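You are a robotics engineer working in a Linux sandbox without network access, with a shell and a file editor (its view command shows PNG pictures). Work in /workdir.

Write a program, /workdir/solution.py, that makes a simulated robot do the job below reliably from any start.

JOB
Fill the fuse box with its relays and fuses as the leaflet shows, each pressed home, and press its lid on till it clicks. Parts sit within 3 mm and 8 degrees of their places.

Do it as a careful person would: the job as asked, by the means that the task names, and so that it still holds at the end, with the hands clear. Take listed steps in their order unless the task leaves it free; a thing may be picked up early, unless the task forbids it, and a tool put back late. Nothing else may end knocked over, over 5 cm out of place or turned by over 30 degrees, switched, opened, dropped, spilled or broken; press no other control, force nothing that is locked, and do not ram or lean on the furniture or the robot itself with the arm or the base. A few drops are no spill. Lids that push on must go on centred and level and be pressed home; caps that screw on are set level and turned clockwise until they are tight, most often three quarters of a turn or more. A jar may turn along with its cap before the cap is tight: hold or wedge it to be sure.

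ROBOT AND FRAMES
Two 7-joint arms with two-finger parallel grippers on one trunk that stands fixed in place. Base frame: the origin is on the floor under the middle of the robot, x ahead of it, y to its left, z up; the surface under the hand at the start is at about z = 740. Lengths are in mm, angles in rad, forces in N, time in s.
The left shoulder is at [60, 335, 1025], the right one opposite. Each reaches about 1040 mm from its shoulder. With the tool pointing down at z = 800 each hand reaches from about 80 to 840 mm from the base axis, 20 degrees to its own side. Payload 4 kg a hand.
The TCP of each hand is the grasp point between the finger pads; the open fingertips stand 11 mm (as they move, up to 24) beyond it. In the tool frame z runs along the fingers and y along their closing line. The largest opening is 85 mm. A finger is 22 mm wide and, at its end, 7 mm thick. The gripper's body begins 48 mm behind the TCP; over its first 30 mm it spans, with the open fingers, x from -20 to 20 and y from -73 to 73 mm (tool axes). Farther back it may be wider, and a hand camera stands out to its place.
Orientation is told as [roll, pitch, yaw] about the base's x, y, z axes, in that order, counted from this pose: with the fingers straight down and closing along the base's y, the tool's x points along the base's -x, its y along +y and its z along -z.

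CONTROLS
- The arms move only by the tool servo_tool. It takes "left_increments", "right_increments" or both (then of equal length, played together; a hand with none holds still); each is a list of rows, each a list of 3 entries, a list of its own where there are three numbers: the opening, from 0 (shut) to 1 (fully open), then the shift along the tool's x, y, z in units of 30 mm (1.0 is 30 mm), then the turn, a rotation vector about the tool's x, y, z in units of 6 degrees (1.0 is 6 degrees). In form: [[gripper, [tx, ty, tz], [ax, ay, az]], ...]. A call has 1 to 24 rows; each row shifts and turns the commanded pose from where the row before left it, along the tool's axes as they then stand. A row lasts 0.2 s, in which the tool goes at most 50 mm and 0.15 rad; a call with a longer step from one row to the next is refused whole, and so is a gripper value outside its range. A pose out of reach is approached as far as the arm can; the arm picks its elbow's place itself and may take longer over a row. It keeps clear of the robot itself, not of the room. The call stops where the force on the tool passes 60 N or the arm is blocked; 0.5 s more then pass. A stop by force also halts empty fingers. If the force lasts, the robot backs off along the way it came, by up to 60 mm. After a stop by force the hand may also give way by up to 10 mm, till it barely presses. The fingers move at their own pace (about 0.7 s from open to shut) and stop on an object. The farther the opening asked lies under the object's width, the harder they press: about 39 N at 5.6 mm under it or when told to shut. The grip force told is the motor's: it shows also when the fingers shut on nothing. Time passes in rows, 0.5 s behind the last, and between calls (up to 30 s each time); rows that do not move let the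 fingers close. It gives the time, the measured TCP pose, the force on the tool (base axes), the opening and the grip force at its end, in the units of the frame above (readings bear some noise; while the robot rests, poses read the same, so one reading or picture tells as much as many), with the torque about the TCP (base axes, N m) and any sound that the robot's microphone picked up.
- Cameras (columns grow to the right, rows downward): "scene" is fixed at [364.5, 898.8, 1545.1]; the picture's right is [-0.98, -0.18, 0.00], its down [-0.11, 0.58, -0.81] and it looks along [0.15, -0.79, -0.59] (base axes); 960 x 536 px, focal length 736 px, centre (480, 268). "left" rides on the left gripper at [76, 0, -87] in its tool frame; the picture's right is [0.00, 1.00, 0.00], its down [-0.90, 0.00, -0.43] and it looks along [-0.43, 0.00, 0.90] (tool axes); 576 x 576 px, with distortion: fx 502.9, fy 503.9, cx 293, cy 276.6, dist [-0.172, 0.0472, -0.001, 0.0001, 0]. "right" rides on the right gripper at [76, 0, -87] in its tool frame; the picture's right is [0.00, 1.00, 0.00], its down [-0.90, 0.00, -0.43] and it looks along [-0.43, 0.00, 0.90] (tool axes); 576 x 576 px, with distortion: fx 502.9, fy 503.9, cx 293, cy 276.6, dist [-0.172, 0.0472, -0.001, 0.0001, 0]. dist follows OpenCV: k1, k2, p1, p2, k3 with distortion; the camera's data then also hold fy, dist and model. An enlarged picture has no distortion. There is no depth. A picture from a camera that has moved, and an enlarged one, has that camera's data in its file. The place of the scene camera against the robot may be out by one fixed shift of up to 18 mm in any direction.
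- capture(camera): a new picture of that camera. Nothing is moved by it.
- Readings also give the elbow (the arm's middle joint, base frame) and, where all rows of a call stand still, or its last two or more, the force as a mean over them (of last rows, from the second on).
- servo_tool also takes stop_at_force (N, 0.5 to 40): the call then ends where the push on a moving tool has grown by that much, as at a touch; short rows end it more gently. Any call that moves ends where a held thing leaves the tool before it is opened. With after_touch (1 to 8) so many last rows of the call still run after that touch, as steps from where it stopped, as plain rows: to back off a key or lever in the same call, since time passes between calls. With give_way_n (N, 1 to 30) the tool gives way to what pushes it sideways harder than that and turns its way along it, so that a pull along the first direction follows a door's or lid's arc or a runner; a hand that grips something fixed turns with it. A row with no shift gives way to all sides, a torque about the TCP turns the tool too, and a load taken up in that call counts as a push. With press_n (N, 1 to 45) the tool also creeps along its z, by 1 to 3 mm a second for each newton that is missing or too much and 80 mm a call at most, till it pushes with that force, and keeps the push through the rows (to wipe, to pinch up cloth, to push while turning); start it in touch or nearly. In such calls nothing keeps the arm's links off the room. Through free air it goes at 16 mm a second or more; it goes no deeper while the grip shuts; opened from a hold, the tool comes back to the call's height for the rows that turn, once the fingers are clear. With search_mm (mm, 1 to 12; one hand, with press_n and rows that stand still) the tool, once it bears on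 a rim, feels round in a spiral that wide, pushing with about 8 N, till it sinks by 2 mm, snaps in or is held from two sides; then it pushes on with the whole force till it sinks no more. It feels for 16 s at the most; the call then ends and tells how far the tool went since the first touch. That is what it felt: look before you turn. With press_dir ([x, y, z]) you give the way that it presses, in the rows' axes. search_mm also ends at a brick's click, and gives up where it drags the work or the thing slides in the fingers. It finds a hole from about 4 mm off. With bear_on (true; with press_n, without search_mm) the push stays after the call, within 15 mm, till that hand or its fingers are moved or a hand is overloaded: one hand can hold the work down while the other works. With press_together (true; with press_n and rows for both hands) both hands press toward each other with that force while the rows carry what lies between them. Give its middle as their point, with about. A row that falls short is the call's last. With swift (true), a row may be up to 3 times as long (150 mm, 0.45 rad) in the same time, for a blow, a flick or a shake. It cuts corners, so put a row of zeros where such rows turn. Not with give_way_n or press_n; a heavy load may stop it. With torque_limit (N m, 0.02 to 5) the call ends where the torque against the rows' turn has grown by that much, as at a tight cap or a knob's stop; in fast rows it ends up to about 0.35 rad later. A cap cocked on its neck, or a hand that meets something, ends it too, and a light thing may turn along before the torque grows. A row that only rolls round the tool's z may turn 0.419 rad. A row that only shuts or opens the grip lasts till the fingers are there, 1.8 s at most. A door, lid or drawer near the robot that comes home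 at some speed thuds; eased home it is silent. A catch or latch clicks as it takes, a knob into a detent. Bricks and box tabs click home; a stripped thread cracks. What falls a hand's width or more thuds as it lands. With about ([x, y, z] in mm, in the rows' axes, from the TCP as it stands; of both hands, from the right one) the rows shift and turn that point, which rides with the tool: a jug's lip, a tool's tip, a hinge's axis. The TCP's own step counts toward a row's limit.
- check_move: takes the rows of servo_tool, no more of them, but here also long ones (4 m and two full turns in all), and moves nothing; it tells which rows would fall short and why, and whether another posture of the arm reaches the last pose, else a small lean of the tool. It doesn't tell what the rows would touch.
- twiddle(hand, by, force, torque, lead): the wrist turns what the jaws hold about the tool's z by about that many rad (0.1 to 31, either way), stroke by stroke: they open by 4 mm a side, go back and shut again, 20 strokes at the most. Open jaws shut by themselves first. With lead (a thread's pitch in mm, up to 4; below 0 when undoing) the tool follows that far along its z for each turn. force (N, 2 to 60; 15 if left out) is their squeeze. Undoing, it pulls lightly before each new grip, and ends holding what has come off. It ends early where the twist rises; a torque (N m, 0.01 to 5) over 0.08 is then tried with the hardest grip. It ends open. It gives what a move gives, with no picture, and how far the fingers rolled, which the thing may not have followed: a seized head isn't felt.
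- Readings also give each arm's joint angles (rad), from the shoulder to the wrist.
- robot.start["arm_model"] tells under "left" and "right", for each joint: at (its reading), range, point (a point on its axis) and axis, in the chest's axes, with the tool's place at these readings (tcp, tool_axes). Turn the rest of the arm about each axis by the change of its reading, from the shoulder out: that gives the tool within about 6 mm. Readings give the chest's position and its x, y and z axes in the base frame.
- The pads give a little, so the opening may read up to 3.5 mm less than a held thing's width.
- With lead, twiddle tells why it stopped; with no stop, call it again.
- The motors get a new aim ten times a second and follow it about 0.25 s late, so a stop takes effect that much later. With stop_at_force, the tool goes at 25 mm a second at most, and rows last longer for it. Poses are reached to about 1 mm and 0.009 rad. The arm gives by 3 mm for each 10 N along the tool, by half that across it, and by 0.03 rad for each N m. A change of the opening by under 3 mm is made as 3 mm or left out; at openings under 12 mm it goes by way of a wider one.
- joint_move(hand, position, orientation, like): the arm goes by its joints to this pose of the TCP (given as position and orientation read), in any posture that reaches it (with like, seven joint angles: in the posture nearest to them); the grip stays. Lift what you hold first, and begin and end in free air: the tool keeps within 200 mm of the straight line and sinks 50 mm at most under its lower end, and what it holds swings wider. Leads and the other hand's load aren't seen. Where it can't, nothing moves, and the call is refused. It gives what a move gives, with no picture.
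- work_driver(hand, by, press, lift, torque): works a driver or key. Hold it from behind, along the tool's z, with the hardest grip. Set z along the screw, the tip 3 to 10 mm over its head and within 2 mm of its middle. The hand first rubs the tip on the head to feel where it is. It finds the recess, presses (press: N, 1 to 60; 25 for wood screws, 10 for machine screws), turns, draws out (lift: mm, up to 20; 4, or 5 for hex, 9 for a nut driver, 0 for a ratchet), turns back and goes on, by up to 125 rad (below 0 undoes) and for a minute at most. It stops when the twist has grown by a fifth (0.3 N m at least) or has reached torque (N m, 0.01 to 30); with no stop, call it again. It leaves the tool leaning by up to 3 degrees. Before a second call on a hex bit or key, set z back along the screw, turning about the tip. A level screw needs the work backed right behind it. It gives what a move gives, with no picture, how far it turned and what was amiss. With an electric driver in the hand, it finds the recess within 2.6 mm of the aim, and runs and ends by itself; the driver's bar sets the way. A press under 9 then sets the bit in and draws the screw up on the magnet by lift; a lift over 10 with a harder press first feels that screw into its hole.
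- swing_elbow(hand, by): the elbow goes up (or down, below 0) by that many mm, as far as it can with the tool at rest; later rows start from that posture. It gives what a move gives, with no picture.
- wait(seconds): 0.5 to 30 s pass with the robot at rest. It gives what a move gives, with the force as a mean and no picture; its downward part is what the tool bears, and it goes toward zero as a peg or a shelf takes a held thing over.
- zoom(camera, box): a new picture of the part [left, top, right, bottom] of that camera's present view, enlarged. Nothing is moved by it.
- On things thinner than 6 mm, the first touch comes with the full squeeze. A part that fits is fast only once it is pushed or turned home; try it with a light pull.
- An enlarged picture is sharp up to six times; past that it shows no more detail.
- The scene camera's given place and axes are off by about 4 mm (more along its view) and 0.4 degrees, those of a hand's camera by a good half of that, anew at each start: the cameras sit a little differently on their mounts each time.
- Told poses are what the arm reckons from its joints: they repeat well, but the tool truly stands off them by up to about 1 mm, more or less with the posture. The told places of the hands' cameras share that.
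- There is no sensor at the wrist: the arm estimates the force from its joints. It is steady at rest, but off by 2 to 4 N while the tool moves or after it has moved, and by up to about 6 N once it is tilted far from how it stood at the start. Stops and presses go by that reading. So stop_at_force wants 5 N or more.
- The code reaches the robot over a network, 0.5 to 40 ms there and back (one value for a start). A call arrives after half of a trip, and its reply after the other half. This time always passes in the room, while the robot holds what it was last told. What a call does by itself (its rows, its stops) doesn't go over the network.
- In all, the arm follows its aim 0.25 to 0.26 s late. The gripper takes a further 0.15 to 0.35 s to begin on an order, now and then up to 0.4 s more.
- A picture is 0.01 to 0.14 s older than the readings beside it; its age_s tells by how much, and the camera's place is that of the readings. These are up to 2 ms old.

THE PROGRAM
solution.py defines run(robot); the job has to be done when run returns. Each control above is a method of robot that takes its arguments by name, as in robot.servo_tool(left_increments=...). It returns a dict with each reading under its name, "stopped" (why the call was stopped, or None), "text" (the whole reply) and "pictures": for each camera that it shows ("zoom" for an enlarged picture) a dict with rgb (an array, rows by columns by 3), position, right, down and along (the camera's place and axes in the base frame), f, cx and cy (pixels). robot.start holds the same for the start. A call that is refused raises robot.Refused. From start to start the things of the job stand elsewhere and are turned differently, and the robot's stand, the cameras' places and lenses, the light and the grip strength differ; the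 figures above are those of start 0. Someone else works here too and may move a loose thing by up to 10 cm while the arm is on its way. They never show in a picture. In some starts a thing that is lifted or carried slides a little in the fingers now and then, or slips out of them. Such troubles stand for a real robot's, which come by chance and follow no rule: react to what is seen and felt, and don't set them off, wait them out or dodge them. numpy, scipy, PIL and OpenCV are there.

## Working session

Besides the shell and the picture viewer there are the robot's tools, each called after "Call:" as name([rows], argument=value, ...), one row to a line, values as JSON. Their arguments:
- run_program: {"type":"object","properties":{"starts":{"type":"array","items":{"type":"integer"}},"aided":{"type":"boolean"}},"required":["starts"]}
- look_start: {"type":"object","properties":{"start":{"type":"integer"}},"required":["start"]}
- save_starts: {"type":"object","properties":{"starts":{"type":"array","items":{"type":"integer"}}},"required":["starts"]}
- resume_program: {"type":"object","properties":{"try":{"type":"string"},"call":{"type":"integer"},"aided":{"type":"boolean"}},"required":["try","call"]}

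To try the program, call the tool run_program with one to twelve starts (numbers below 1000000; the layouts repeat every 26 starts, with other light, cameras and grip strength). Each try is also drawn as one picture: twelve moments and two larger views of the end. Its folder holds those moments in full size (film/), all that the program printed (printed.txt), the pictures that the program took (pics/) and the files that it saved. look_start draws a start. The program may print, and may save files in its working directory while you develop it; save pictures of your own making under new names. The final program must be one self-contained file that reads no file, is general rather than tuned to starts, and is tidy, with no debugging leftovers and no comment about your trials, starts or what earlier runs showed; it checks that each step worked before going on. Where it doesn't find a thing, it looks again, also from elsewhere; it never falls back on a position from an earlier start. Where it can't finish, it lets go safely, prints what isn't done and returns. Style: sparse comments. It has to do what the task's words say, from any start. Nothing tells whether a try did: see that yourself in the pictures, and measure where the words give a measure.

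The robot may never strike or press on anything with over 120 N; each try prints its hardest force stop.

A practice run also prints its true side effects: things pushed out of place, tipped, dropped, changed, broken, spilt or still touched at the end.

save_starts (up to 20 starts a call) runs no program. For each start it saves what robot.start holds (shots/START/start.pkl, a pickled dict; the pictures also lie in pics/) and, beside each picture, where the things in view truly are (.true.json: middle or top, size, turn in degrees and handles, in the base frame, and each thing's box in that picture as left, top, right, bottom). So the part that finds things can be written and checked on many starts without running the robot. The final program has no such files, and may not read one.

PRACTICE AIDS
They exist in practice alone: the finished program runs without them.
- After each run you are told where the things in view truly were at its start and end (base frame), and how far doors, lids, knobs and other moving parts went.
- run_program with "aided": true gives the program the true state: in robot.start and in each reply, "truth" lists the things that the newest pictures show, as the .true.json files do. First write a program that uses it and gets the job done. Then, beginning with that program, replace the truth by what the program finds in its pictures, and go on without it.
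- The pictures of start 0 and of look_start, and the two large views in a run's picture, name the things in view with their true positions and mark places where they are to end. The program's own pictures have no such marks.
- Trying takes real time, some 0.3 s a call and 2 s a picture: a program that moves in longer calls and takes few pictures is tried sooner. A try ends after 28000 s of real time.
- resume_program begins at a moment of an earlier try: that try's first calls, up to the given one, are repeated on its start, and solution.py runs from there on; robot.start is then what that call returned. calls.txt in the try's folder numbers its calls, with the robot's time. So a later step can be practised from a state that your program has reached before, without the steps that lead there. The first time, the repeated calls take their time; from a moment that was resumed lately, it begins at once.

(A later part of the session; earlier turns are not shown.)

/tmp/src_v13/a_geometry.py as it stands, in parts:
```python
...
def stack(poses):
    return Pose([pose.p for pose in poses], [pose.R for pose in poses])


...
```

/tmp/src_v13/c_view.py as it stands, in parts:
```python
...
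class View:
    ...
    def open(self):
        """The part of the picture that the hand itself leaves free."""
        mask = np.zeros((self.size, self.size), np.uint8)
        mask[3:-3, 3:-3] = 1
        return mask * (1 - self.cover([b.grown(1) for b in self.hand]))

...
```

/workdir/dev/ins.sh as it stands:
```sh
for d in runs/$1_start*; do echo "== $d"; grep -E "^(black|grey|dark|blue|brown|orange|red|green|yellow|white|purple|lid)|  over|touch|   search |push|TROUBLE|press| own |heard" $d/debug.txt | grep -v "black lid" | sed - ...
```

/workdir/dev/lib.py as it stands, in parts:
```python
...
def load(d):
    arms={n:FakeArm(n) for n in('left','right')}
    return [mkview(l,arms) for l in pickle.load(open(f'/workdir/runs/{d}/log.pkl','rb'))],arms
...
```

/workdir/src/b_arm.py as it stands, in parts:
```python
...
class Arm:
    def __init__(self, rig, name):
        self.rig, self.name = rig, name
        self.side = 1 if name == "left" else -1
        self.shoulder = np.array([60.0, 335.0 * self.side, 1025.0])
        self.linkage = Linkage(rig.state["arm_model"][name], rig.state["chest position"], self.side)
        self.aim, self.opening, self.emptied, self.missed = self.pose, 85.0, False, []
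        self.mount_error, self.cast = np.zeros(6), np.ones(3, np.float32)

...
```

Call:
run_program(starts=[244,245,246,247,248,249,250,251,252,253])

```text
start 244: the program ran to its end; ended at 2460 s after 1170 calls; force stops 0; side effects: none; picture: runs/061_start244/film.png
truly, at the start (base frame, mm): black cube relay middle [713.0, 128.0, 772.0], turned -90.0 degrees; green cube relay middle [768.0, 149.0, 762.0], turned 0.0 degrees; black cube relay middle [796.0, -3.0, 754.0], turned 82.0 degrees; grey cube relay middle [713.0, 178.0, 772.0], turned -90.0 degrees; blue slim relay middle [767.0, 57.0, 756.0], turned 0.0 degrees; brown slim relay middle [790.0, -56.0, 748.0], turned -71.0 degrees; large orange fuse middle [451.0, 123.0, 744.0], turned -148.0 degrees; large red fuse middle [551.0, 178.0, 752.0], turned -14.0 degrees; large green fuse middle [630.0, 288.0, 744.0], turned -60.0 degrees; small red fuse middle [513.0, 290.0, 743.0], turned -102.0 degrees; small blue fuse middle [522.0, 150.0, 743.0], turned 21.0 degrees; small yellow fuse middle [499.0, -16.0, 743.0], turned -150.0 degrees; small white fuse middle [655.0, 228.0, 768.0], turned 43.0 degrees; small red fuse middle [549.0, -28.0, 751.0], turned 164.0 degrees; small purple fuse middle [515.0, 85.0, 743.0], turned 111.0 degrees; small blue fuse middle [553.0, 81.0, 751.0], turned -2.0 degrees
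truly, at the end (base frame, mm): black cube relay middle [693.0, -112.0, 792.0], turned -90.0 degrees; black cube relay middle [693.0, -24.0, 791.0], turned -90.0 degrees; grey cube relay middle [693.0, -156.0, 791.0], turned -90.0 degrees; blue slim relay middle [650.0, -14.0, 791.0], turned -90.0 degrees; large orange fuse middle [650.0, -49.0, 784.0], turned 90.0 degrees; large red fuse middle [650.0, -90.0, 784.0], turned 90.0 degrees; large green fuse middle [650.0, -130.0, 784.0], turned 90.0 degrees; small red fuse middle [611.0, -115.0, 784.0], turned -90.0 degrees; small blue fuse middle [611.0, -40.0, 784.0], turned 90.0 degrees; small white fuse middle [612.0, -90.0, 784.0], turned -90.0 degrees; small purple fuse middle [611.0, -140.0, 784.0], turned 90.0 degrees; small blue fuse middle [611.0, -165.0, 784.0], turned 90.0 degrees; fuse box lid middle [650.0, -90.0, 802.0], turned -90.0 degrees; return label middle [650.0, 660.0, 815.0], turned -90.0 degrees; label feeder middle [676.0, 660.0, 777.0], turned -90.0 degrees; open fuse box middle [656.0, -90.0, 766.0], turned -90.0 degrees

start 245: the program ran to its end; ended at 1821 s after 893 calls; force stops 0; side effects: none; picture: runs/061_start245/film.png
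truly, at the start (base frame, mm): black cube relay middle [718.0, 20.0, 762.0], turned -11.0 degrees; green cube relay middle [663.0, 228.0, 772.0], turned -90.0 degrees; black cube relay middle [757.0, -146.0, 754.0], turned -100.0 degrees; grey cube relay middle [710.0, 193.0, 762.0], turned 3.0 degrees; blue slim relay middle [729.0, 87.0, 748.0], turned 130.0 degrees; brown slim relay middle [729.0, -31.0, 748.0], turned -91.0 degrees; large orange fuse middle [491.0, 176.0, 752.0], turned 78.0 degrees; large red fuse middle [396.0, 14.0, 744.0], turned 34.0 degrees; large green fuse middle [340.0, 164.0, 744.0], turned -15.0 degrees; small red fuse middle [454.0, 165.0, 743.0], turned -2.0 degrees; small blue fuse middle [507.0, 69.0, 751.0], turned 48.0 degrees; small yellow fuse middle [458.0, 255.0, 743.0], turned -4.0 degrees; small white fuse middle [460.0, -14.0, 743.0], turned -46.0 degrees; small red fuse middle [476.0, 14.0, 743.0], turned -129.0 degrees; small purple fuse middle [511.0, 245.0, 751.0], turned 156.0 degrees; small blue fuse middle [529.0, 278.0, 743.0], turned 98.0 degrees
truly, at the end (base frame, mm): black cube relay middle [643.0, -24.0, 791.0], turned -90.0 degrees; green cube relay middle [643.0, -68.0, 792.0], turned -90.0 degrees; grey cube relay middle [643.0, -155.0, 791.0], turned -90.0 degrees; brown slim relay middle [600.0, -166.0, 791.0], turned -90.0 degrees; large orange fuse middle [600.0, -49.0, 784.0], turned 90.0 degrees; large green fuse middle [600.0, -129.0, 784.0], turned -90.0 degrees; small red fuse middle [561.0, -115.0, 784.0], turned 90.0 degrees; small blue fuse middle [560.0, -165.0, 784.0], turned 90.0 degrees; small yellow fuse middle [561.0, -65.0, 784.0], turned 90.0 degrees; small red fuse middle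 [561.0, -15.0, 784.0], turned 90.0 degrees; small purple fuse middle [560.0, -140.0, 784.0], turned 90.0 degrees; small blue fuse middle [561.0, -40.0, 784.0], turned 90.0 degrees; fuse box lid middle [600.0, -90.0, 802.0], turned -90.0 degrees; return label middle [600.0, 660.0, 815.0], turned -90.0 degrees; label feeder middle [626.0, 660.0, 777.0], turned -90.0 degrees; open fuse box middle [606.0, -90.0, 766.0], turned -90.0 degrees

start 246: the program ran to its end; ended at 3661 s after 1774 calls; force stops 0; side effects: none; picture: runs/061_start246/film.png
truly, at the start (base frame, mm): black cube relay middle [663.0, 78.0, 772.0], turned -90.0 degrees; green cube relay middle [745.0, 109.0, 754.0], turned -156.0 degrees; black cube relay middle [728.0, 44.0, 759.0], turned 0.0 degrees; grey cube relay middle [717.0, 243.0, 754.0], turned 51.0 degrees; blue slim relay middle [714.0, -254.0, 756.0], turned 18.0 degrees; brown slim relay middle [718.0, -56.0, 756.0], turned 20.0 degrees; large orange fuse middle [460.0, 214.0, 744.0], turned 2.0 degrees; large red fuse middle [604.0, 184.0, 765.0], turned -90.0 degrees; large green fuse middle [437.0, 75.0, 744.0], turned 84.0 degrees; small red fuse middle [553.0, -7.0, 751.0], turned 23.0 degrees; small blue fuse middle [509.0, 95.0, 751.0], turned 111.0 degrees; small yellow fuse middle [486.0, 54.0, 746.0], turned 137.0 degrees; small white fuse middle [448.0, 162.0, 743.0], turned -1.0 degrees; small red fuse middle [499.0, 166.0, 751.0], turned 155.0 degrees; small purple fuse middle [625.0, 235.0, 743.0], turned -40.0 degrees; small blue fuse middle [537.0, 231.0, 743.0], turned 0.0 degrees
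truly, at the end (base frame, mm): black cube relay middle [643.0, -162.0, 791.0], turned -90.0 degrees; green cube relay middle [643.0, -118.0, 791.0], turned -90.0 degrees; black cube relay middle [642.0, -74.0, 791.0], turned -91.0 degrees; grey cube relay middle [643.0, -206.0, 791.0], turned -91.0 degrees; large orange fuse middle [599.0, -99.0, 784.0], turned -90.0 degrees; large red fuse middle [600.0, -140.0, 784.0], turned 90.0 degrees; small white fuse middle [560.0, -140.0, 784.0], turned 90.0 degrees; small red fuse middle [560.0, -165.0, 784.0], turned 90.0 degrees; small purple fuse middle [561.0, -190.0, 784.0], turned -90.0 degrees; small blue fuse middle [560.0, -215.0, 784.0], turned -90.0 degrees; fuse box lid middle [600.0, -140.0, 802.0], turned -90.0 degrees; return label middle [600.0, 610.0, 815.0], turned -90.0 degrees; label feeder middle [626.0, 610.0, 777.0], turned -90.0 degrees; open fuse box middle [606.0, -140.0, 766.0], turned -90.0 degrees; red tape gun middle [538.0, 761.0, 769.0], turned 0.0 degrees; blue kit board middle [605.0, -140.0, 752.0], turned -90.0 degrees

start 247: the program ran to its end; ended at 2323 s after 1141 calls; force stops 0; side effects: none; picture: runs/061_start247/film.png
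truly, at the start (base frame, mm): black cube relay middle [761.0, -16.0, 762.0], turned 15.0 degrees; green cube relay middle [775.0, 216.0, 759.0], turned 28.0 degrees; black cube relay middle [713.0, 28.0, 772.0], turned -90.0 degrees; grey cube relay middle [713.0, 128.0, 772.0], turned -90.0 degrees; blue slim relay middle [805.0, -95.0, 748.0], turned 17.0 degrees; brown slim relay middle [769.0, 29.0, 754.0], turned 0.0 degrees; large orange fuse middle [560.0, -5.0, 752.0], turned 140.0 degrees; large red fuse middle [552.0, 197.0, 752.0], turned -42.0 degrees; large green fuse middle [390.0, 94.0, 744.0], turned -6.0 degrees; small red fuse middle [504.0, 201.0, 743.0], turned -108.0 degrees; small blue fuse middle [511.0, 93.0, 743.0], turned 41.0 degrees; small yellow fuse middle [518.0, -11.0, 743.0], turned -74.0 degrees; small white fuse middle [520.0, 39.0, 743.0], turned 5.0 degrees; small red fuse middle [529.0, -48.0, 743.0], turned -115.0 degrees; small purple fuse middle [650.0, 26.0, 768.0], turned -138.0 degrees; small blue fuse middle [557.0, 115.0, 751.0], turned -140.0 degrees
truly, at the end (base frame, mm): green cube relay middle [692.0, -118.0, 791.0], turned -90.0 degrees; grey cube relay middle [692.0, -206.0, 791.0], turned -91.0 degrees; blue slim relay middle [650.0, -64.0, 791.0], turned -90.0 degrees; large orange fuse middle [650.0, -99.0, 784.0], turned 90.0 degrees; large red fuse middle [649.0, -139.0, 784.0], turned 90.0 degrees; large green fuse middle [649.0, -179.0, 784.0], turned 90.0 degrees; small red fuse middle [611.0, -65.0, 784.0], turned 90.0 degrees; small blue fuse middle [611.0, -90.0, 784.0], turned 90.0 degrees; small yellow fuse middle [611.0, -115.0, 784.0], turned -90.0 degrees; small white fuse middle [610.0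, -140.0, 784.0], turned 90.0 degrees; small red fuse middle [611.0, -165.0, 784.0], turned 90.0 degrees; small purple fuse middle [611.0, -190.0, 784.0], turned -90.0 degrees; small blue fuse middle [610.0, -215.0, 784.0], turned 90.0 degrees; fuse box lid middle [649.0, -140.0, 802.0], turned -90.0 degrees; return label middle [650.0, 610.0, 815.0], turned -90.0 degrees; label feeder middle [676.0, 610.0, 777.0], turned -90.0 degrees

start 248: the program ran to its end; ended at 1712 s after 795 calls; force stops 0; side effects: none; picture: runs/061_start248/film.png
truly, at the start (base frame, mm): black cube relay middle [663.0, -22.0, 772.0], turned -90.0 degrees; green cube relay middle [725.0, 59.0, 759.0], turned 0.0 degrees; black cube relay middle [742.0, -116.0, 754.0], turned -106.0 degrees; grey cube relay middle [663.0, 28.0, 772.0], turned -90.0 degrees; blue slim relay middle [727.0, -349.0, 751.0], turned -20.0 degrees; brown slim relay middle [710.0, -230.0, 756.0], turned 4.0 degrees; large orange fuse middle [511.0, -108.0, 752.0], turned -157.0 degrees; large red fuse middle [630.0, 131.0, 748.0], turned 31.0 degrees; large green fuse middle [434.0, -99.0, 744.0], turned -84.0 degrees; small red fuse middle [590.0, -114.0, 751.0], turned -53.0 degrees; small blue fuse middle [500.0, -174.0, 751.0], turned 177.0 degrees; small yellow fuse middle [588.0, 121.0, 746.0], turned 108.0 degrees; small white fuse middle [501.0, -74.0, 751.0], turned -155.0 degrees; small red fuse middle [492.0, 24.0, 749.0], turned -180.0 degrees; small purple fuse middle [473.0, -6.0, 743.0], turned 55.0 degrees; small blue fuse middle [458.0, 121.0, 743.0], turned -37.0 degrees
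truly, at the end (base frame, mm): black cube relay middle [643.0, -262.0, 791.0], turned -90.0 degrees; green cube relay middle [643.0, -218.0, 791.0], turned -90.0 degrees; black cube relay middle [642.0, -174.0, 791.0], turned -89.0 degrees; grey cube relay middle [643.0, -306.0, 791.0], turned -90.0 degrees; large red fuse middle [600.0, -239.0, 785.0], turned 90.0 degrees; small yellow fuse middle [560.0, -215.0, 784.0], turned -90.0 degrees; small red fuse middle [561.0, -265.0, 784.0], turned -90.0 degrees; small purple fuse middle [560.0, -290.0, 784.0], turned 90.0 degrees; small blue fuse middle [560.0, -190.0, 784.0], turned 90.0 degrees; fuse box lid middle [600.0, -240.0, 802.0], turned -90.0 degrees; return label middle [600.0, 510.0, 815.0], turned -90.0 degrees; label feeder middle [626.0, 510.0, 777.0], turned -90.0 degrees; open fuse box middle [606.0, -240.0, 766.0], turned -90.0 degrees; red tape gun middle [538.0, 661.0, 769.0], turned 0.0 degrees; blue kit board middle [605.0, -240.0, 752.0], turned -90.0 degrees

start 249: the program ran to its end; ended at 1803 s after 852 calls; force stops 0; side effects: none; picture: runs/061_start249/film.png
truly, at the start (base frame, mm): black cube relay middle [663.0, 128.0, 772.0], turned -90.0 degrees; green cube relay middle [681.0, 279.0, 758.0], turned 79.0 degrees; black cube relay middle [752.0, -36.0, 754.0], turned 115.0 degrees; grey cube relay middle [729.0, 210.0, 759.0], turned -15.0 degrees; blue slim relay middle [751.0, 132.0, 748.0], turned 31.0 degrees; brown slim relay middle [728.0, -107.0, 748.0], turned 74.0 degrees; large orange fuse middle [490.0, 191.0, 747.0], turned -90.0 degrees; large red fuse middle [505.0, 147.0, 752.0], turned 160.0 degrees; large green fuse middle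 [523.0, 36.0, 752.0], turned 11.0 degrees; small red fuse middle [562.0, 271.0, 747.0], turned 90.0 degrees; small blue fuse middle [448.0, 102.0, 743.0], turned -121.0 degrees; small yellow fuse middle [453.0, 160.0, 743.0], turned -36.0 degrees; small white fuse middle [477.0, -19.0, 743.0], turned 172.0 degrees; small red fuse middle [477.0, 44.0, 743.0], turned 173.0 degrees; small purple fuse middle [491.0, 247.0, 749.0], turned 180.0 degrees; small blue fuse middle [604.0, 277.0, 743.0], turned -147.0 degrees
truly, at the end (base frame, mm): green cube relay middle [642.0, -68.0, 791.0], turned -89.0 degrees; grey cube relay middle [642.0, -156.0, 791.0], turned -90.0 degrees; blue slim relay middle [599.0, -14.0, 791.0], turned -90.0 degrees; small red fuse middle [559.0, -15.0, 784.0], turned 90.0 degrees; small purple fuse middle [560.0, -140.0, 784.0], turned 90.0 degrees; small blue fuse middle [561.0, -165.0, 784.0], turned 90.0 degrees; fuse box lid middle [599.0, -90.0, 802.0], turned -90.0 degrees; return label middle [600.0, 660.0, 815.0], turned -90.0 degrees; label feeder middle [626.0, 660.0, 777.0], turned -90.0 degrees; open fuse box middle [605.0, -90.0, 766.0], turned -90.0 degrees; blue t-shirt middle [758.0, -592.0, 784.0], its own corners (two of the hem, then the upper outer ends) [[750.0, -498.0, 743.0], [777.0, -602.0, 742.0], [629.0, -511.0, 752.0], [817.0, -523.0, 741.0]], the middle of its top edge [726.0, -702.0, 744.0], 12% lying open

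start 250: the program ran to its end; ended at 1800 s after 852 calls; force stops 0; side effects: none; picture: runs/061_start250/film.png
truly, at the start (base frame, mm): black cube relay middle [791.0, -25.0, 754.0], turned 57.0 degrees; green cube relay middle [713.0, 128.0, 772.0], turned -90.0 degrees; black cube relay middle [794.0, 30.0, 754.0], turned 10.0 degrees; grey cube relay middle [763.0, 111.0, 762.0], turned -20.0 degrees; blue slim relay middle [655.0, -24.0, 772.0], turned -90.0 degrees; brown slim relay middle [795.0, -122.0, 748.0], turned -146.0 degrees; large orange fuse middle [476.0, -152.0, 744.0], turned 125.0 degrees; large red fuse middle [553.0, 47.0, 752.0], turned 31.0 degrees; large green fuse middle [490.0, -67.0, 744.0], turned 57.0 degrees; small red fuse middle [555.0, -27.0, 751.0], turned -108.0 degrees; small blue fuse middle [647.0, -68.0, 751.0], turned 142.0 degrees; small yellow fuse middle [589.0, 179.0, 743.0], turned 54.0 degrees; small white fuse middle [547.0, 178.0, 743.0], turned -115.0 degrees; small red fuse middle [535.0, 16.0, 743.0], turned -69.0 degrees; small purple fuse middle [501.0, 66.0, 743.0], turned -93.0 degrees; small blue fuse middle [652.0, 184.0, 743.0], turned -143.0 degrees
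truly, at the end (base frame, mm): green cube relay middle [693.0, -167.0, 791.0], turned -90.0 degrees; grey cube relay middle [693.0, -255.0, 792.0], turned -90.0 degrees; blue slim relay middle [650.0, -113.0, 791.0], turned -90.0 degrees; brown slim relay middle [650.0, -265.0, 791.0], turned -90.0 degrees; large red fuse middle [650.0, -189.0, 784.0], turned -90.0 degrees; small red fuse middle [611.0, -214.0, 784.0], turned 90.0 degrees; small blue fuse middle [611.0, -264.0, 784.0], turned -90.0 degrees; small yellow fuse middle [611.0, -164.0, 784.0], turned 90.0 degrees; small white fuse middle [611.0, -189.0, 784.0], turned 90.0 degrees; small red fuse middle [610.0, -114.0, 784.0], turned 90.0 degrees; small purple fuse middle [612.0, -239.0, 784.0], turned -90.0 degrees; small blue fuse middle [612.0, -139.0, 784.0], turned 90.0 degrees; fuse box lid middle [650.0, -189.0, 802.0], turned -90.0 degrees; label feeder middle [676.0, 560.0, 777.0], turned -90.0 degrees; open fuse box middle [656.0, -189.0, 766.0], turned -90.0 degrees; blue kit board middle [655.0, -190.0, 752.0], turned -90.0 degrees

start 251: the program ran to its end; ended at 1576 s after 757 calls; force stops 0; side effects: none; picture: runs/061_start251/film.png
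truly, at the start (base frame, mm): black cube relay middle [663.0, 78.0, 772.0], turned -90.0 degrees; green cube relay middle [711.0, 190.0, 762.0], turned 26.0 degrees; black cube relay middle [716.0, 40.0, 762.0], turned -12.0 degrees; grey cube relay middle [703.0, 121.0, 762.0], turned -7.0 degrees; blue slim relay middle [722.0, -73.0, 754.0], turned 0.0 degrees; brown slim relay middle [731.0, 81.0, 748.0], turned 105.0 degrees; large orange fuse middle [495.0, 152.0, 752.0], turned 125.0 degrees; large red fuse middle [477.0, -34.0, 748.0], turned 142.0 degrees; large green fuse middle [498.0, 60.0, 752.0], turned 135.0 degrees; small red fuse middle [502.0, 94.0, 751.0], turned -126.0 degrees; small blue fuse middle [649.0, 239.0, 743.0], turned 144.0 degrees; small yellow fuse middle [576.0, -10.0, 751.0], turned 164.0 degrees; small white fuse middle [521.0, -8.0, 751.0], turned -168.0 degrees; small red fuse middle [513.0, -95.0, 751.0], turned 10.0 degrees; small purple fuse middle [513.0, 235.0, 743.0], turned -95.0 degrees; small blue fuse middle [470.0, 224.0, 743.0], turned 12.0 degrees
truly, at the end (base frame, mm): black cube relay middle [642.0, -74.0, 791.0], turned -90.0 degrees; green cube relay middle [642.0, -118.0, 791.0], turned -89.0 degrees; black cube relay middle [642.0, -162.0, 791.0], turned -90.0 degrees; grey cube relay middle [642.0, -206.0, 791.0], turned -91.0 degrees; blue slim relay middle [599.0, -64.0, 791.0], turned -90.0 degrees; large orange fuse middle [599.0, -100.0, 784.0], turned -90.0 degrees; large green fuse middle [599.0, -180.0, 784.0], turned -90.0 degrees; small red fuse middle [561.0, -165.0, 784.0], turned 90.0 degrees; small blue fuse middle [561.0, -90.0, 784.0], turned 90.0 degrees; small yellow fuse middle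 [561.0, -115.0, 784.0], turned 90.0 degrees; small white fuse middle [560.0, -140.0, 784.0], turned -90.0 degrees; small purple fuse middle [561.0, -190.0, 784.0], turned -90.0 degrees; small blue fuse middle [560.0, -215.0, 784.0], turned 90.0 degrees; fuse box lid middle [599.0, -140.0, 802.0], turned -90.0 degrees; return label middle [600.0, 610.0, 815.0], turned -90.0 degrees; label feeder middle [626.0, 610.0, 777.0], turned -90.0 degrees

start 252: the program ran to its end; ended at 1800 s after 871 calls; force stops 0; side effects: none; picture: runs/061_start252/film.png
truly, at the start (base frame, mm): black cube relay middle [807.0, 13.0, 754.0], turned -25.0 degrees; green cube relay middle [776.0, 80.0, 758.0], turned 0.0 degrees; black cube relay middle [791.0, -292.0, 754.0], turned 3.0 degrees; grey cube relay middle [713.0, 78.0, 772.0], turned -90.0 degrees; blue slim relay middle [761.0, 24.0, 756.0], turned 1.0 degrees; brown slim relay middle [758.0, -127.0, 756.0], turned -4.0 degrees; large orange fuse middle [554.0, 110.0, 752.0], turned 30.0 degrees; large red fuse middle [436.0, -67.0, 744.0], turned 136.0 degrees; large green fuse middle [484.0, 90.0, 744.0], turned 111.0 degrees; small red fuse middle [695.0, 181.0, 743.0], turned 142.0 degrees; small blue fuse middle [609.0, 185.0, 743.0], turned 109.0 degrees; small yellow fuse middle [521.0, 183.0, 743.0], turned -130.0 degrees; small white fuse middle [534.0, 157.0, 743.0], turned 94.0 degrees; small red fuse middle [554.0, 37.0, 751.0], turned -105.0 degrees; small purple fuse middle [521.0, -20.0, 743.0], turned -77.0 degrees; small blue fuse middle [567.0, 179.0, 743.0], turned -148.0 degrees
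truly, at the end (base frame, mm): grey cube relay middle [693.0, -255.0, 791.0], turned -90.0 degrees; blue slim relay middle [650.0, -113.0, 791.0], turned -90.0 degrees; large orange fuse middle [650.0, -149.0, 784.0], turned -90.0 degrees; large green fuse middle [650.0, -229.0, 784.0], turned -90.0 degrees; small red fuse middle [610.0, -114.0, 784.0], turned 90.0 degrees; small blue fuse middle [611.0, -139.0, 784.0], turned 90.0 degrees; small yellow fuse middle [611.0, -164.0, 784.0], turned -90.0 degrees; small white fuse middle [611.0, -189.0, 784.0], turned 90.0 degrees; small red fuse middle [611.0, -214.0, 784.0], turned 90.0 degrees; small blue fuse middle [611.0, -264.0, 784.0], turned -90.0 degrees; fuse box lid middle [650.0, -189.0, 802.0], turned -90.0 degrees; return label middle [650.0, 560.0, 815.0], turned -90.0 degrees; label feeder middle [676.0, 560.0, 777.0], turned -90.0 degrees; open fuse box middle [656.0, -189.0, 766.0], turned -90.0 degrees; blue kit board middle [655.0, -190.0, 752.0], turned -90.0 degrees

start 253: the program ran to its end; ended at 2457 s after 1166 calls; force stops 0; side effects: none; picture: runs/061_start253/film.png
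truly, at the start (base frame, mm): black cube relay middle [735.0, 24.0, 758.0], turned -5.0 degrees; green cube relay middle [705.0, 180.0, 762.0], turned 4.0 degrees; black cube relay middle [649.0, -282.0, 762.0], turned 18.0 degrees; grey cube relay middle [663.0, 128.0, 772.0], turned -90.0 degrees; blue slim relay middle [707.0, 77.0, 756.0], turned -88.0 degrees; brown slim relay middle [742.0, -47.0, 748.0], turned -179.0 degrees; large orange fuse middle [394.0, 84.0, 744.0], turned 51.0 degrees; large red fuse middle [373.0, 201.0, 744.0], turned 178.0 degrees; large green fuse middle [481.0, 60.0, 748.0], turned -37.0 degrees; small red fuse middle [494.0, -13.0, 751.0], turned -174.0 degrees; small blue fuse middle [604.0, 107.0, 757.0], turned 0.0 degrees; small yellow fuse middle [481.0, -81.0, 749.0], turned -39.0 degrees; small white fuse middle [397.0, 233.0, 743.0], turned -109.0 degrees; small red fuse middle [547.0, 20.0, 765.0], turned -90.0 degrees; small purple fuse middle [539.0, 244.0, 743.0], turned -87.0 degrees; small blue fuse middle [491.0, 160.0, 748.0], turned -180.0 degrees
truly, at the end (base frame, mm): grey cube relay middle [642.0, -206.0, 791.0], turned -90.0 degrees; blue slim relay middle [599.0, -64.0, 791.0], turned -90.0 degrees; small blue fuse middle [560.0, -90.0, 784.0], turned 90.0 degrees; small white fuse middle [561.0, -140.0, 784.0], turned -90.0 degrees; small purple fuse middle [560.0, -190.0, 784.0], turned 90.0 degrees; small blue fuse middle [560.0, -215.0, 784.0], turned 90.0 degrees; fuse box lid middle [599.0, -140.0, 802.0], turned -90.0 degrees; return label middle [600.0, 610.0, 815.0], turned -90.0 degrees; label feeder middle [626.0, 610.0, 777.0], turned -90.0 degrees; open fuse box middle [605.0, -140.0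, 766.0], turned -90.0 degrees; red tape gun middle [538.0, 761.0, 769.0], turned 0.0 degrees; blue kit board middle [605.0, -140.0, 752.0], turned -90.0 degrees
```

```bash
cd /workdir; for s in 244 245 246 247 248 249 250 251 252 253; do echo "== $s: $(wc -c < runs/061_start$s/printed.txt) bytes"; cat runs/061_start$s/printed.txt | head -5; done; ls runs/061_start244 runs/061_start244/film; ls runs/061_start244/pics | tail -12; cmp solution.py /tmp/final_v3.py && echo same; sed -n '/^def run/,$p' solution.py
```

```text
== 244: 0 bytes
== 245: 0 bytes
== 246: 0 bytes
== 247: 0 bytes
== 248: 0 bytes
== 249: 0 bytes
== 250: 0 bytes
== 251: 0 bytes
== 252: 0 bytes
== 253: 0 bytes
runs/061_start244:
calls.txt
film
film.png
pics
printed.txt
solution.py

runs/061_start244/film:
00_0s.png
01_52s.png
02_136s.png
03_222s.png
04_356s.png
05_557s.png
06_870s.png
07_1080s.png
08_1331s.png
09_1639s.png
10_2025s.png
11_2460s.png
963_zoom.json
963_zoom.png
969_zoom.json
969_zoom.png
971_zoom.json
971_zoom.png
985_zoom.json
985_zoom.png
987_zoom.json
987_zoom.png
999_zoom.json
999_zoom.png
same
def run(robot):
    job = Job(robot)
    try:
        job.work()
    except Exception as trouble:
        print(f"Stopped: {trouble}.")
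        with suppress(Exception):
            job.let_go()
    undone = [str(part) for part in job.scene.parts + [job.scene.lid] if not part.seated] if job.scene else ["everything"]
    if undone:
        print("Not done:", ", ".join(undone))
```

View /workdir/runs/061_start246/film.png

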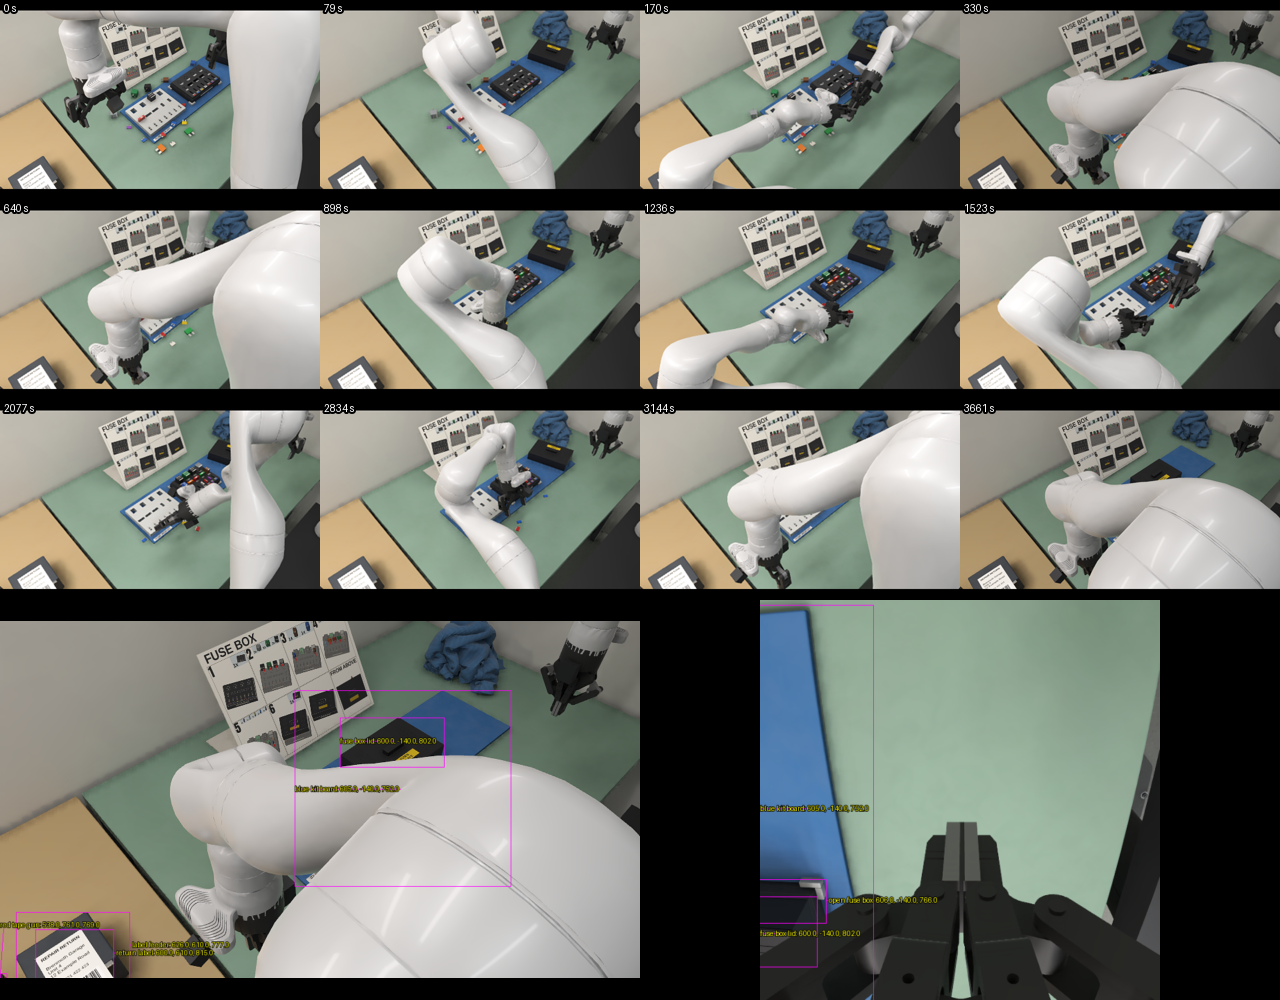

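```bash
cd /workdir; cat runs/061_start253/pics/$(ls runs/061_start253/pics | grep json | sort -n | tail -1); echo; cat > /tmp/lastbox.py <<'E'
import glob,json,os,numpy as np,cv2
C={244:(650,-90),245:(600,-90),246:(600,-140),247:(650,-140),248:(600,-240),249:(600,-90),250:(650,-190),251:(600,-140),252:(650,-190),253:(600,-140)}
tiles=[]
for s,(cx,cy) in C.items():
    fs=sorted(glob.glob(f'runs/061_start{s}/pics/*.json'),key=lambda f:int(os.path.basename(f).split('_')[0]))
    xs=cx+np.arange(85,-75,-1/2.);ys=cy+np.arange(105,-105,-1/2.)
    P=np.stack([*np.meshgrid(xs,ys,indexing='ij'),np.full((len(xs),len(ys)),795.)],-1)
    out=[]
    for f in fs[::-1][:60]:
        d=json.load(open(f)); d=d.get('camera',d) if isinstance(d.get('camera'),dict) else d
        if 'position' not in d: continue
        Q=P-np.array(d['position']); z=Q@np.array(d['along'])
        if z.min()<20: continue
        a,b=Q@np.array(d['right'])/z,Q@np.array(d['down'])/z
        if d.get('dist'):
            r=a*a+b*b;k=1+d['dist'][0]*r+d['dist'][1]*r*r;a,b=a*k,b*k
        u=d['cx']+d.get('f',d.get('fx'))*a;v=d['cy']+d.get('fy',d.get('f'))*b
        im=cv2.imread(f[:-5]+'.png')
        ok=((u>0)&(v>0)&(u<im.shape[1])&(v<im.shape[0])).mean()
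        if ok<0.85 or d['along'][2]>-0.7: continue
        t=cv2.remap(im,u.astype('f4'),v.astype('f4'),cv2.INTER_LINEAR)
        h=cv2.cvtColor(t[60:280,40:380],cv2.COLOR_BGR2HSV)
        red=(((h[...,0]<6)|(h[...,0]>172))&(h[...,1]>120)&(h[...,2]>60)).sum()
        if red>350:
            t=np.clip(255*(t/255.)**0.65,0,255).astype('u1')
            cv2.putText(t,f'{s} {os.path.basename(f)[:-5]} of {os.path.basename(fs[-1]).split("_")[0]}',(5,16),0,0.55,(0,255,255),2);out.append(t);break
    tiles.append(out[0] if out else np.zeros((len(xs),len(ys),3),'u1'))
tiles+= [np.zeros_like(tiles[0])]*2
cv2.imwrite('view/last061.png',np.vstack([np.hstack(tiles[i:i+4]) for i in (0,4,8)]))
E
python /tmp/lastbox.py
```

```text
{"position": [598.6, -216.3, 973.1], "right": [-1.0, 0.0017, 0.0071], "down": [0.0046, 0.9047, 0.4262], "along": [-0.0057, 0.4262, -0.9046], "f": 444.9, "cx": 293.5, "cy": 274.5, "age_s": 0.102}
```

View /workdir/view/last061.png

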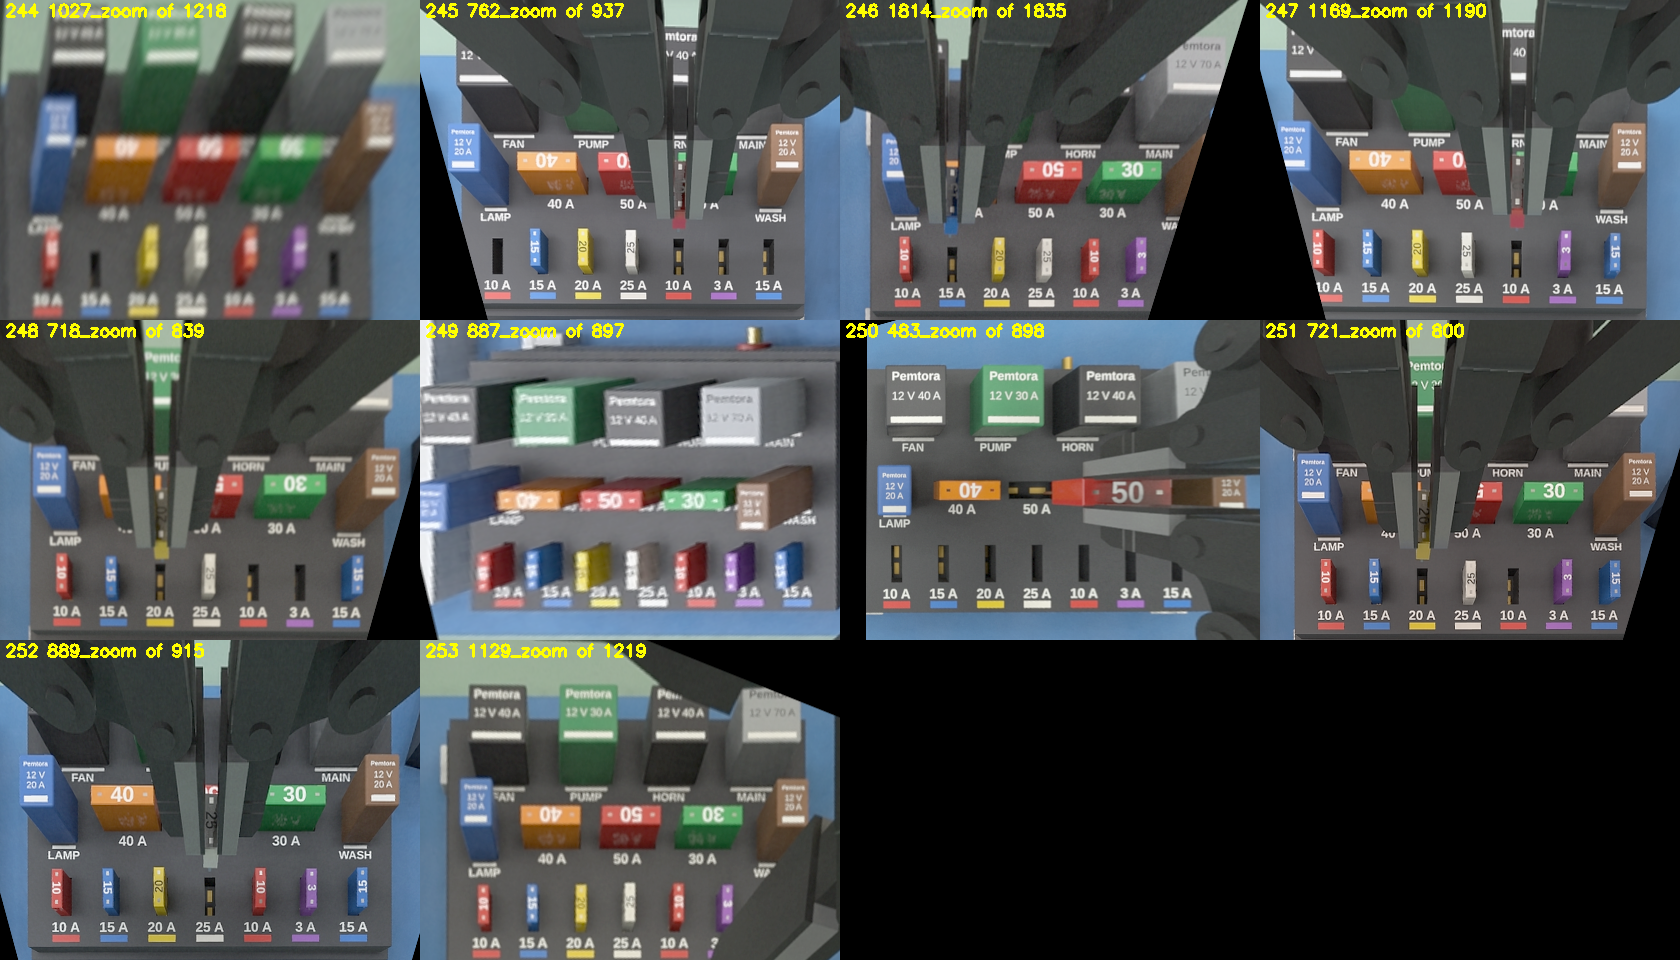

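```bash
cd /workdir; grep -n "def work" -A32 solution.py; grep -n "def inspect\|def review\|def verify\|def check_" solution.py; cat > /tmp/lastbox2.py <<'E'
import glob,json,os,numpy as np,cv2
C={244:(650,-90),245:(600,-90),246:(600,-140),247:(650,-140),248:(600,-240),249:(600,-90),250:(650,-190),251:(600,-140),252:(650,-190),253:(600,-140)}
rows=[]
for s in C:
    fs=sorted(glob.glob(f'runs/061_start{s}/pics/*.png'),key=lambda f:int(os.path.basename(f).split('_')[0]))[-10:]
    r=[]
    for f in fs:
        t=cv2.resize(cv2.imread(f),(150,150),interpolation=cv2.INTER_AREA)
        cv2.putText(t,f'{s}:{os.path.basename(f).split("_")[0]}',(2,12),0,0.45,(0,255,255),1);r.append(t)
    rows.append(np.hstack(r))
cv2.imwrite('view/last061b.png',np.vstack(rows))
E
python /tmp/lastbox2.py
```

```text
2054:    def work(self):
2055-        self.survey()
2056-        self.fill()
2057-        if all(part.seated for part in self.scene.parts):
2058-            for _ in range(2):
2059-                self.install(self.scene.lid)
2060-        for arm in self.arms:
2061-            self.park(arm)
2062-
2063-
2064-def run(robot):
2065-    job = Job(robot)
2066-    try:
2067-        job.work()
2068-    except Exception as trouble:
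2069-        print(f"Stopped: {trouble}.")
2070-        with suppress(Exception):
2071-            job.let_go()
2072-    undone = [str(part) for part in job.scene.parts + [job.scene.lid] if not part.seated] if job.scene else ["everything"]
2073-    if undone:
2074-        print("Not done:", ", ".join(undone))
1595:    def check_load(self):
```

View /workdir/view/last061b.png

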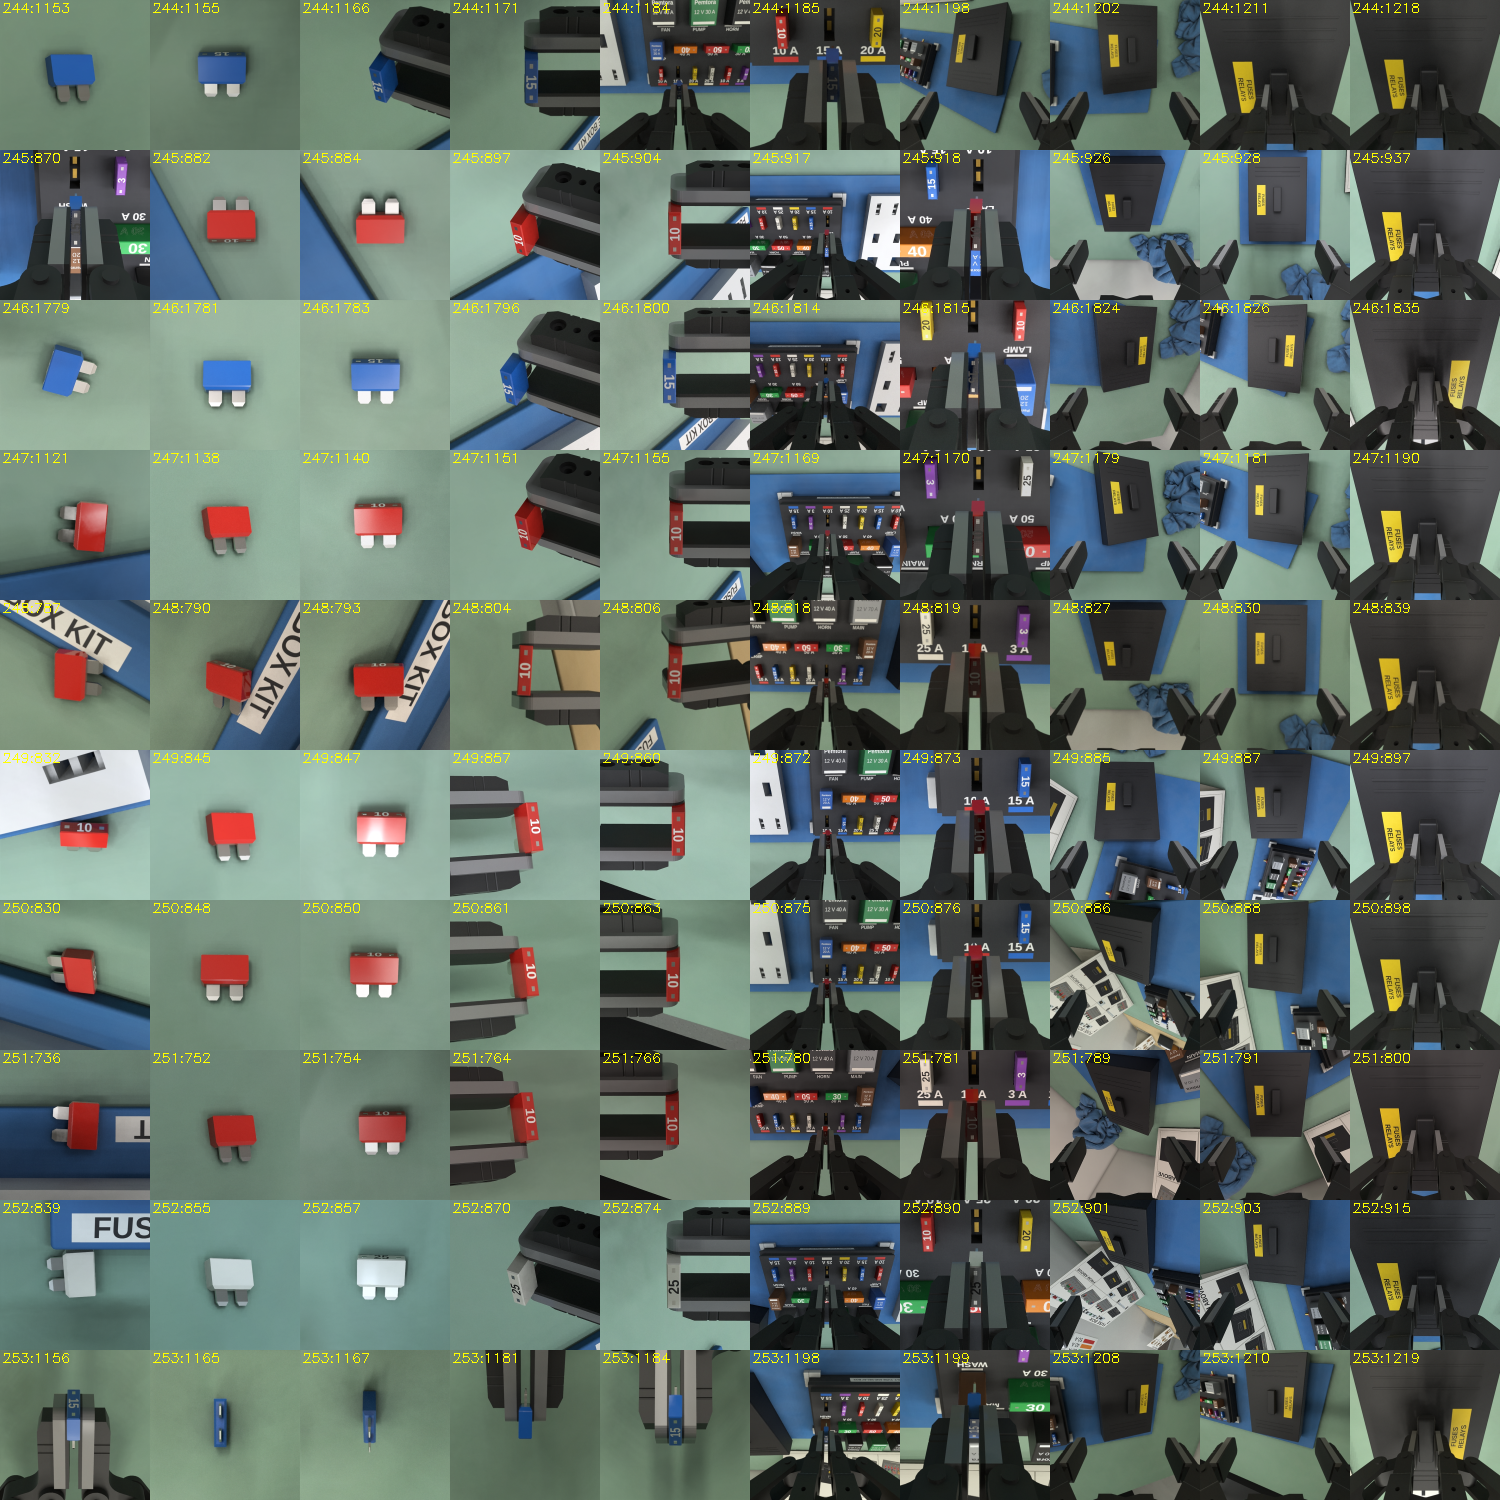

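```bash
cd /workdir; tail -n 32 runs/061_start246/calls.txt | cut -c1-200; for s in 244 245 246 247 248 249 250 251 252 253; do echo "$s: $(grep -ciE 'left the|leaves|slip|thud|drop' runs/061_start$s/calls.txt)"; done; cat runs/061_start2*/calls.txt | sed -E 's/[-0-9.]+/N/g' | sort | uniq -c | sort -rn | head -20 | cut -c1-200
python - <<'E'
import cv2,numpy as np
a=[cv2.resize(cv2.imread(f'/workdir/runs/061_start246/pics/{n}_zoom.png'),(600,600)) for n in (1814,1826)]
cv2.imwrite('/workdir/view/l246.png',np.clip(255*(np.hstack(a)/255.)**0.7,0,255).astype('u1'))
E
```

```text
1743 3609.0 s servo_tool
1744 3610.1 s servo_tool
1745 3611.8 s servo_tool
1746 3617.2 s servo_tool
1747 3617.9 s servo_tool
1748 3617.9 s zoom
1749 3620.1 s servo_tool
1750 3620.1 s zoom
1751 3622.3 s servo_tool
1752 3623.0 s servo_tool
1753 3624.5 s servo_tool
1754 3625.6 s servo_tool
1755 3626.7 s servo_tool
1756 3628.4 s servo_tool
1757 3629.5 s servo_tool
1758 3633.7 s servo_tool
1759 3633.7 s zoom
1760 3635.0 s servo_tool
1761 3636.3 s servo_tool
1762 3638.8 s servo_tool
1763 3641.7 s servo_tool
1764 3643.1 s servo_tool
1765 3644.8 s servo_tool
1766 3645.9 s servo_tool
1767 3646.6 s servo_tool
1768 3648.2 s servo_tool
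1769 3651.2 s servo_tool
1770 3653.8 s servo_tool
1771 3654.5 s servo_tool
1772 3656.0 s servo_tool
1773 3657.8 s swing_elbow
1774 3660.7 s servo_tool
244: 0
245: 0
246: 0
247: 0
248: 0
249: 0
250: 0
251: 0
252: 0
253: 0
   7833 N N s servo_tool
   1828 N N s zoom
    604 N N s swing_elbow
      2 N N s joint_move
```

View /workdir/view/l246.png

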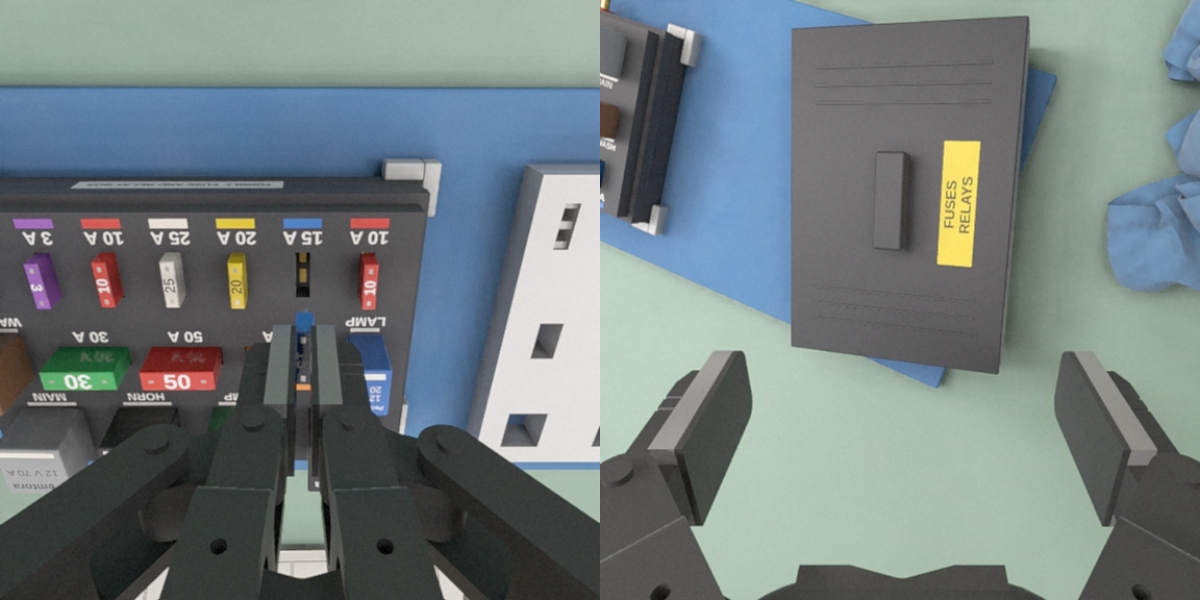

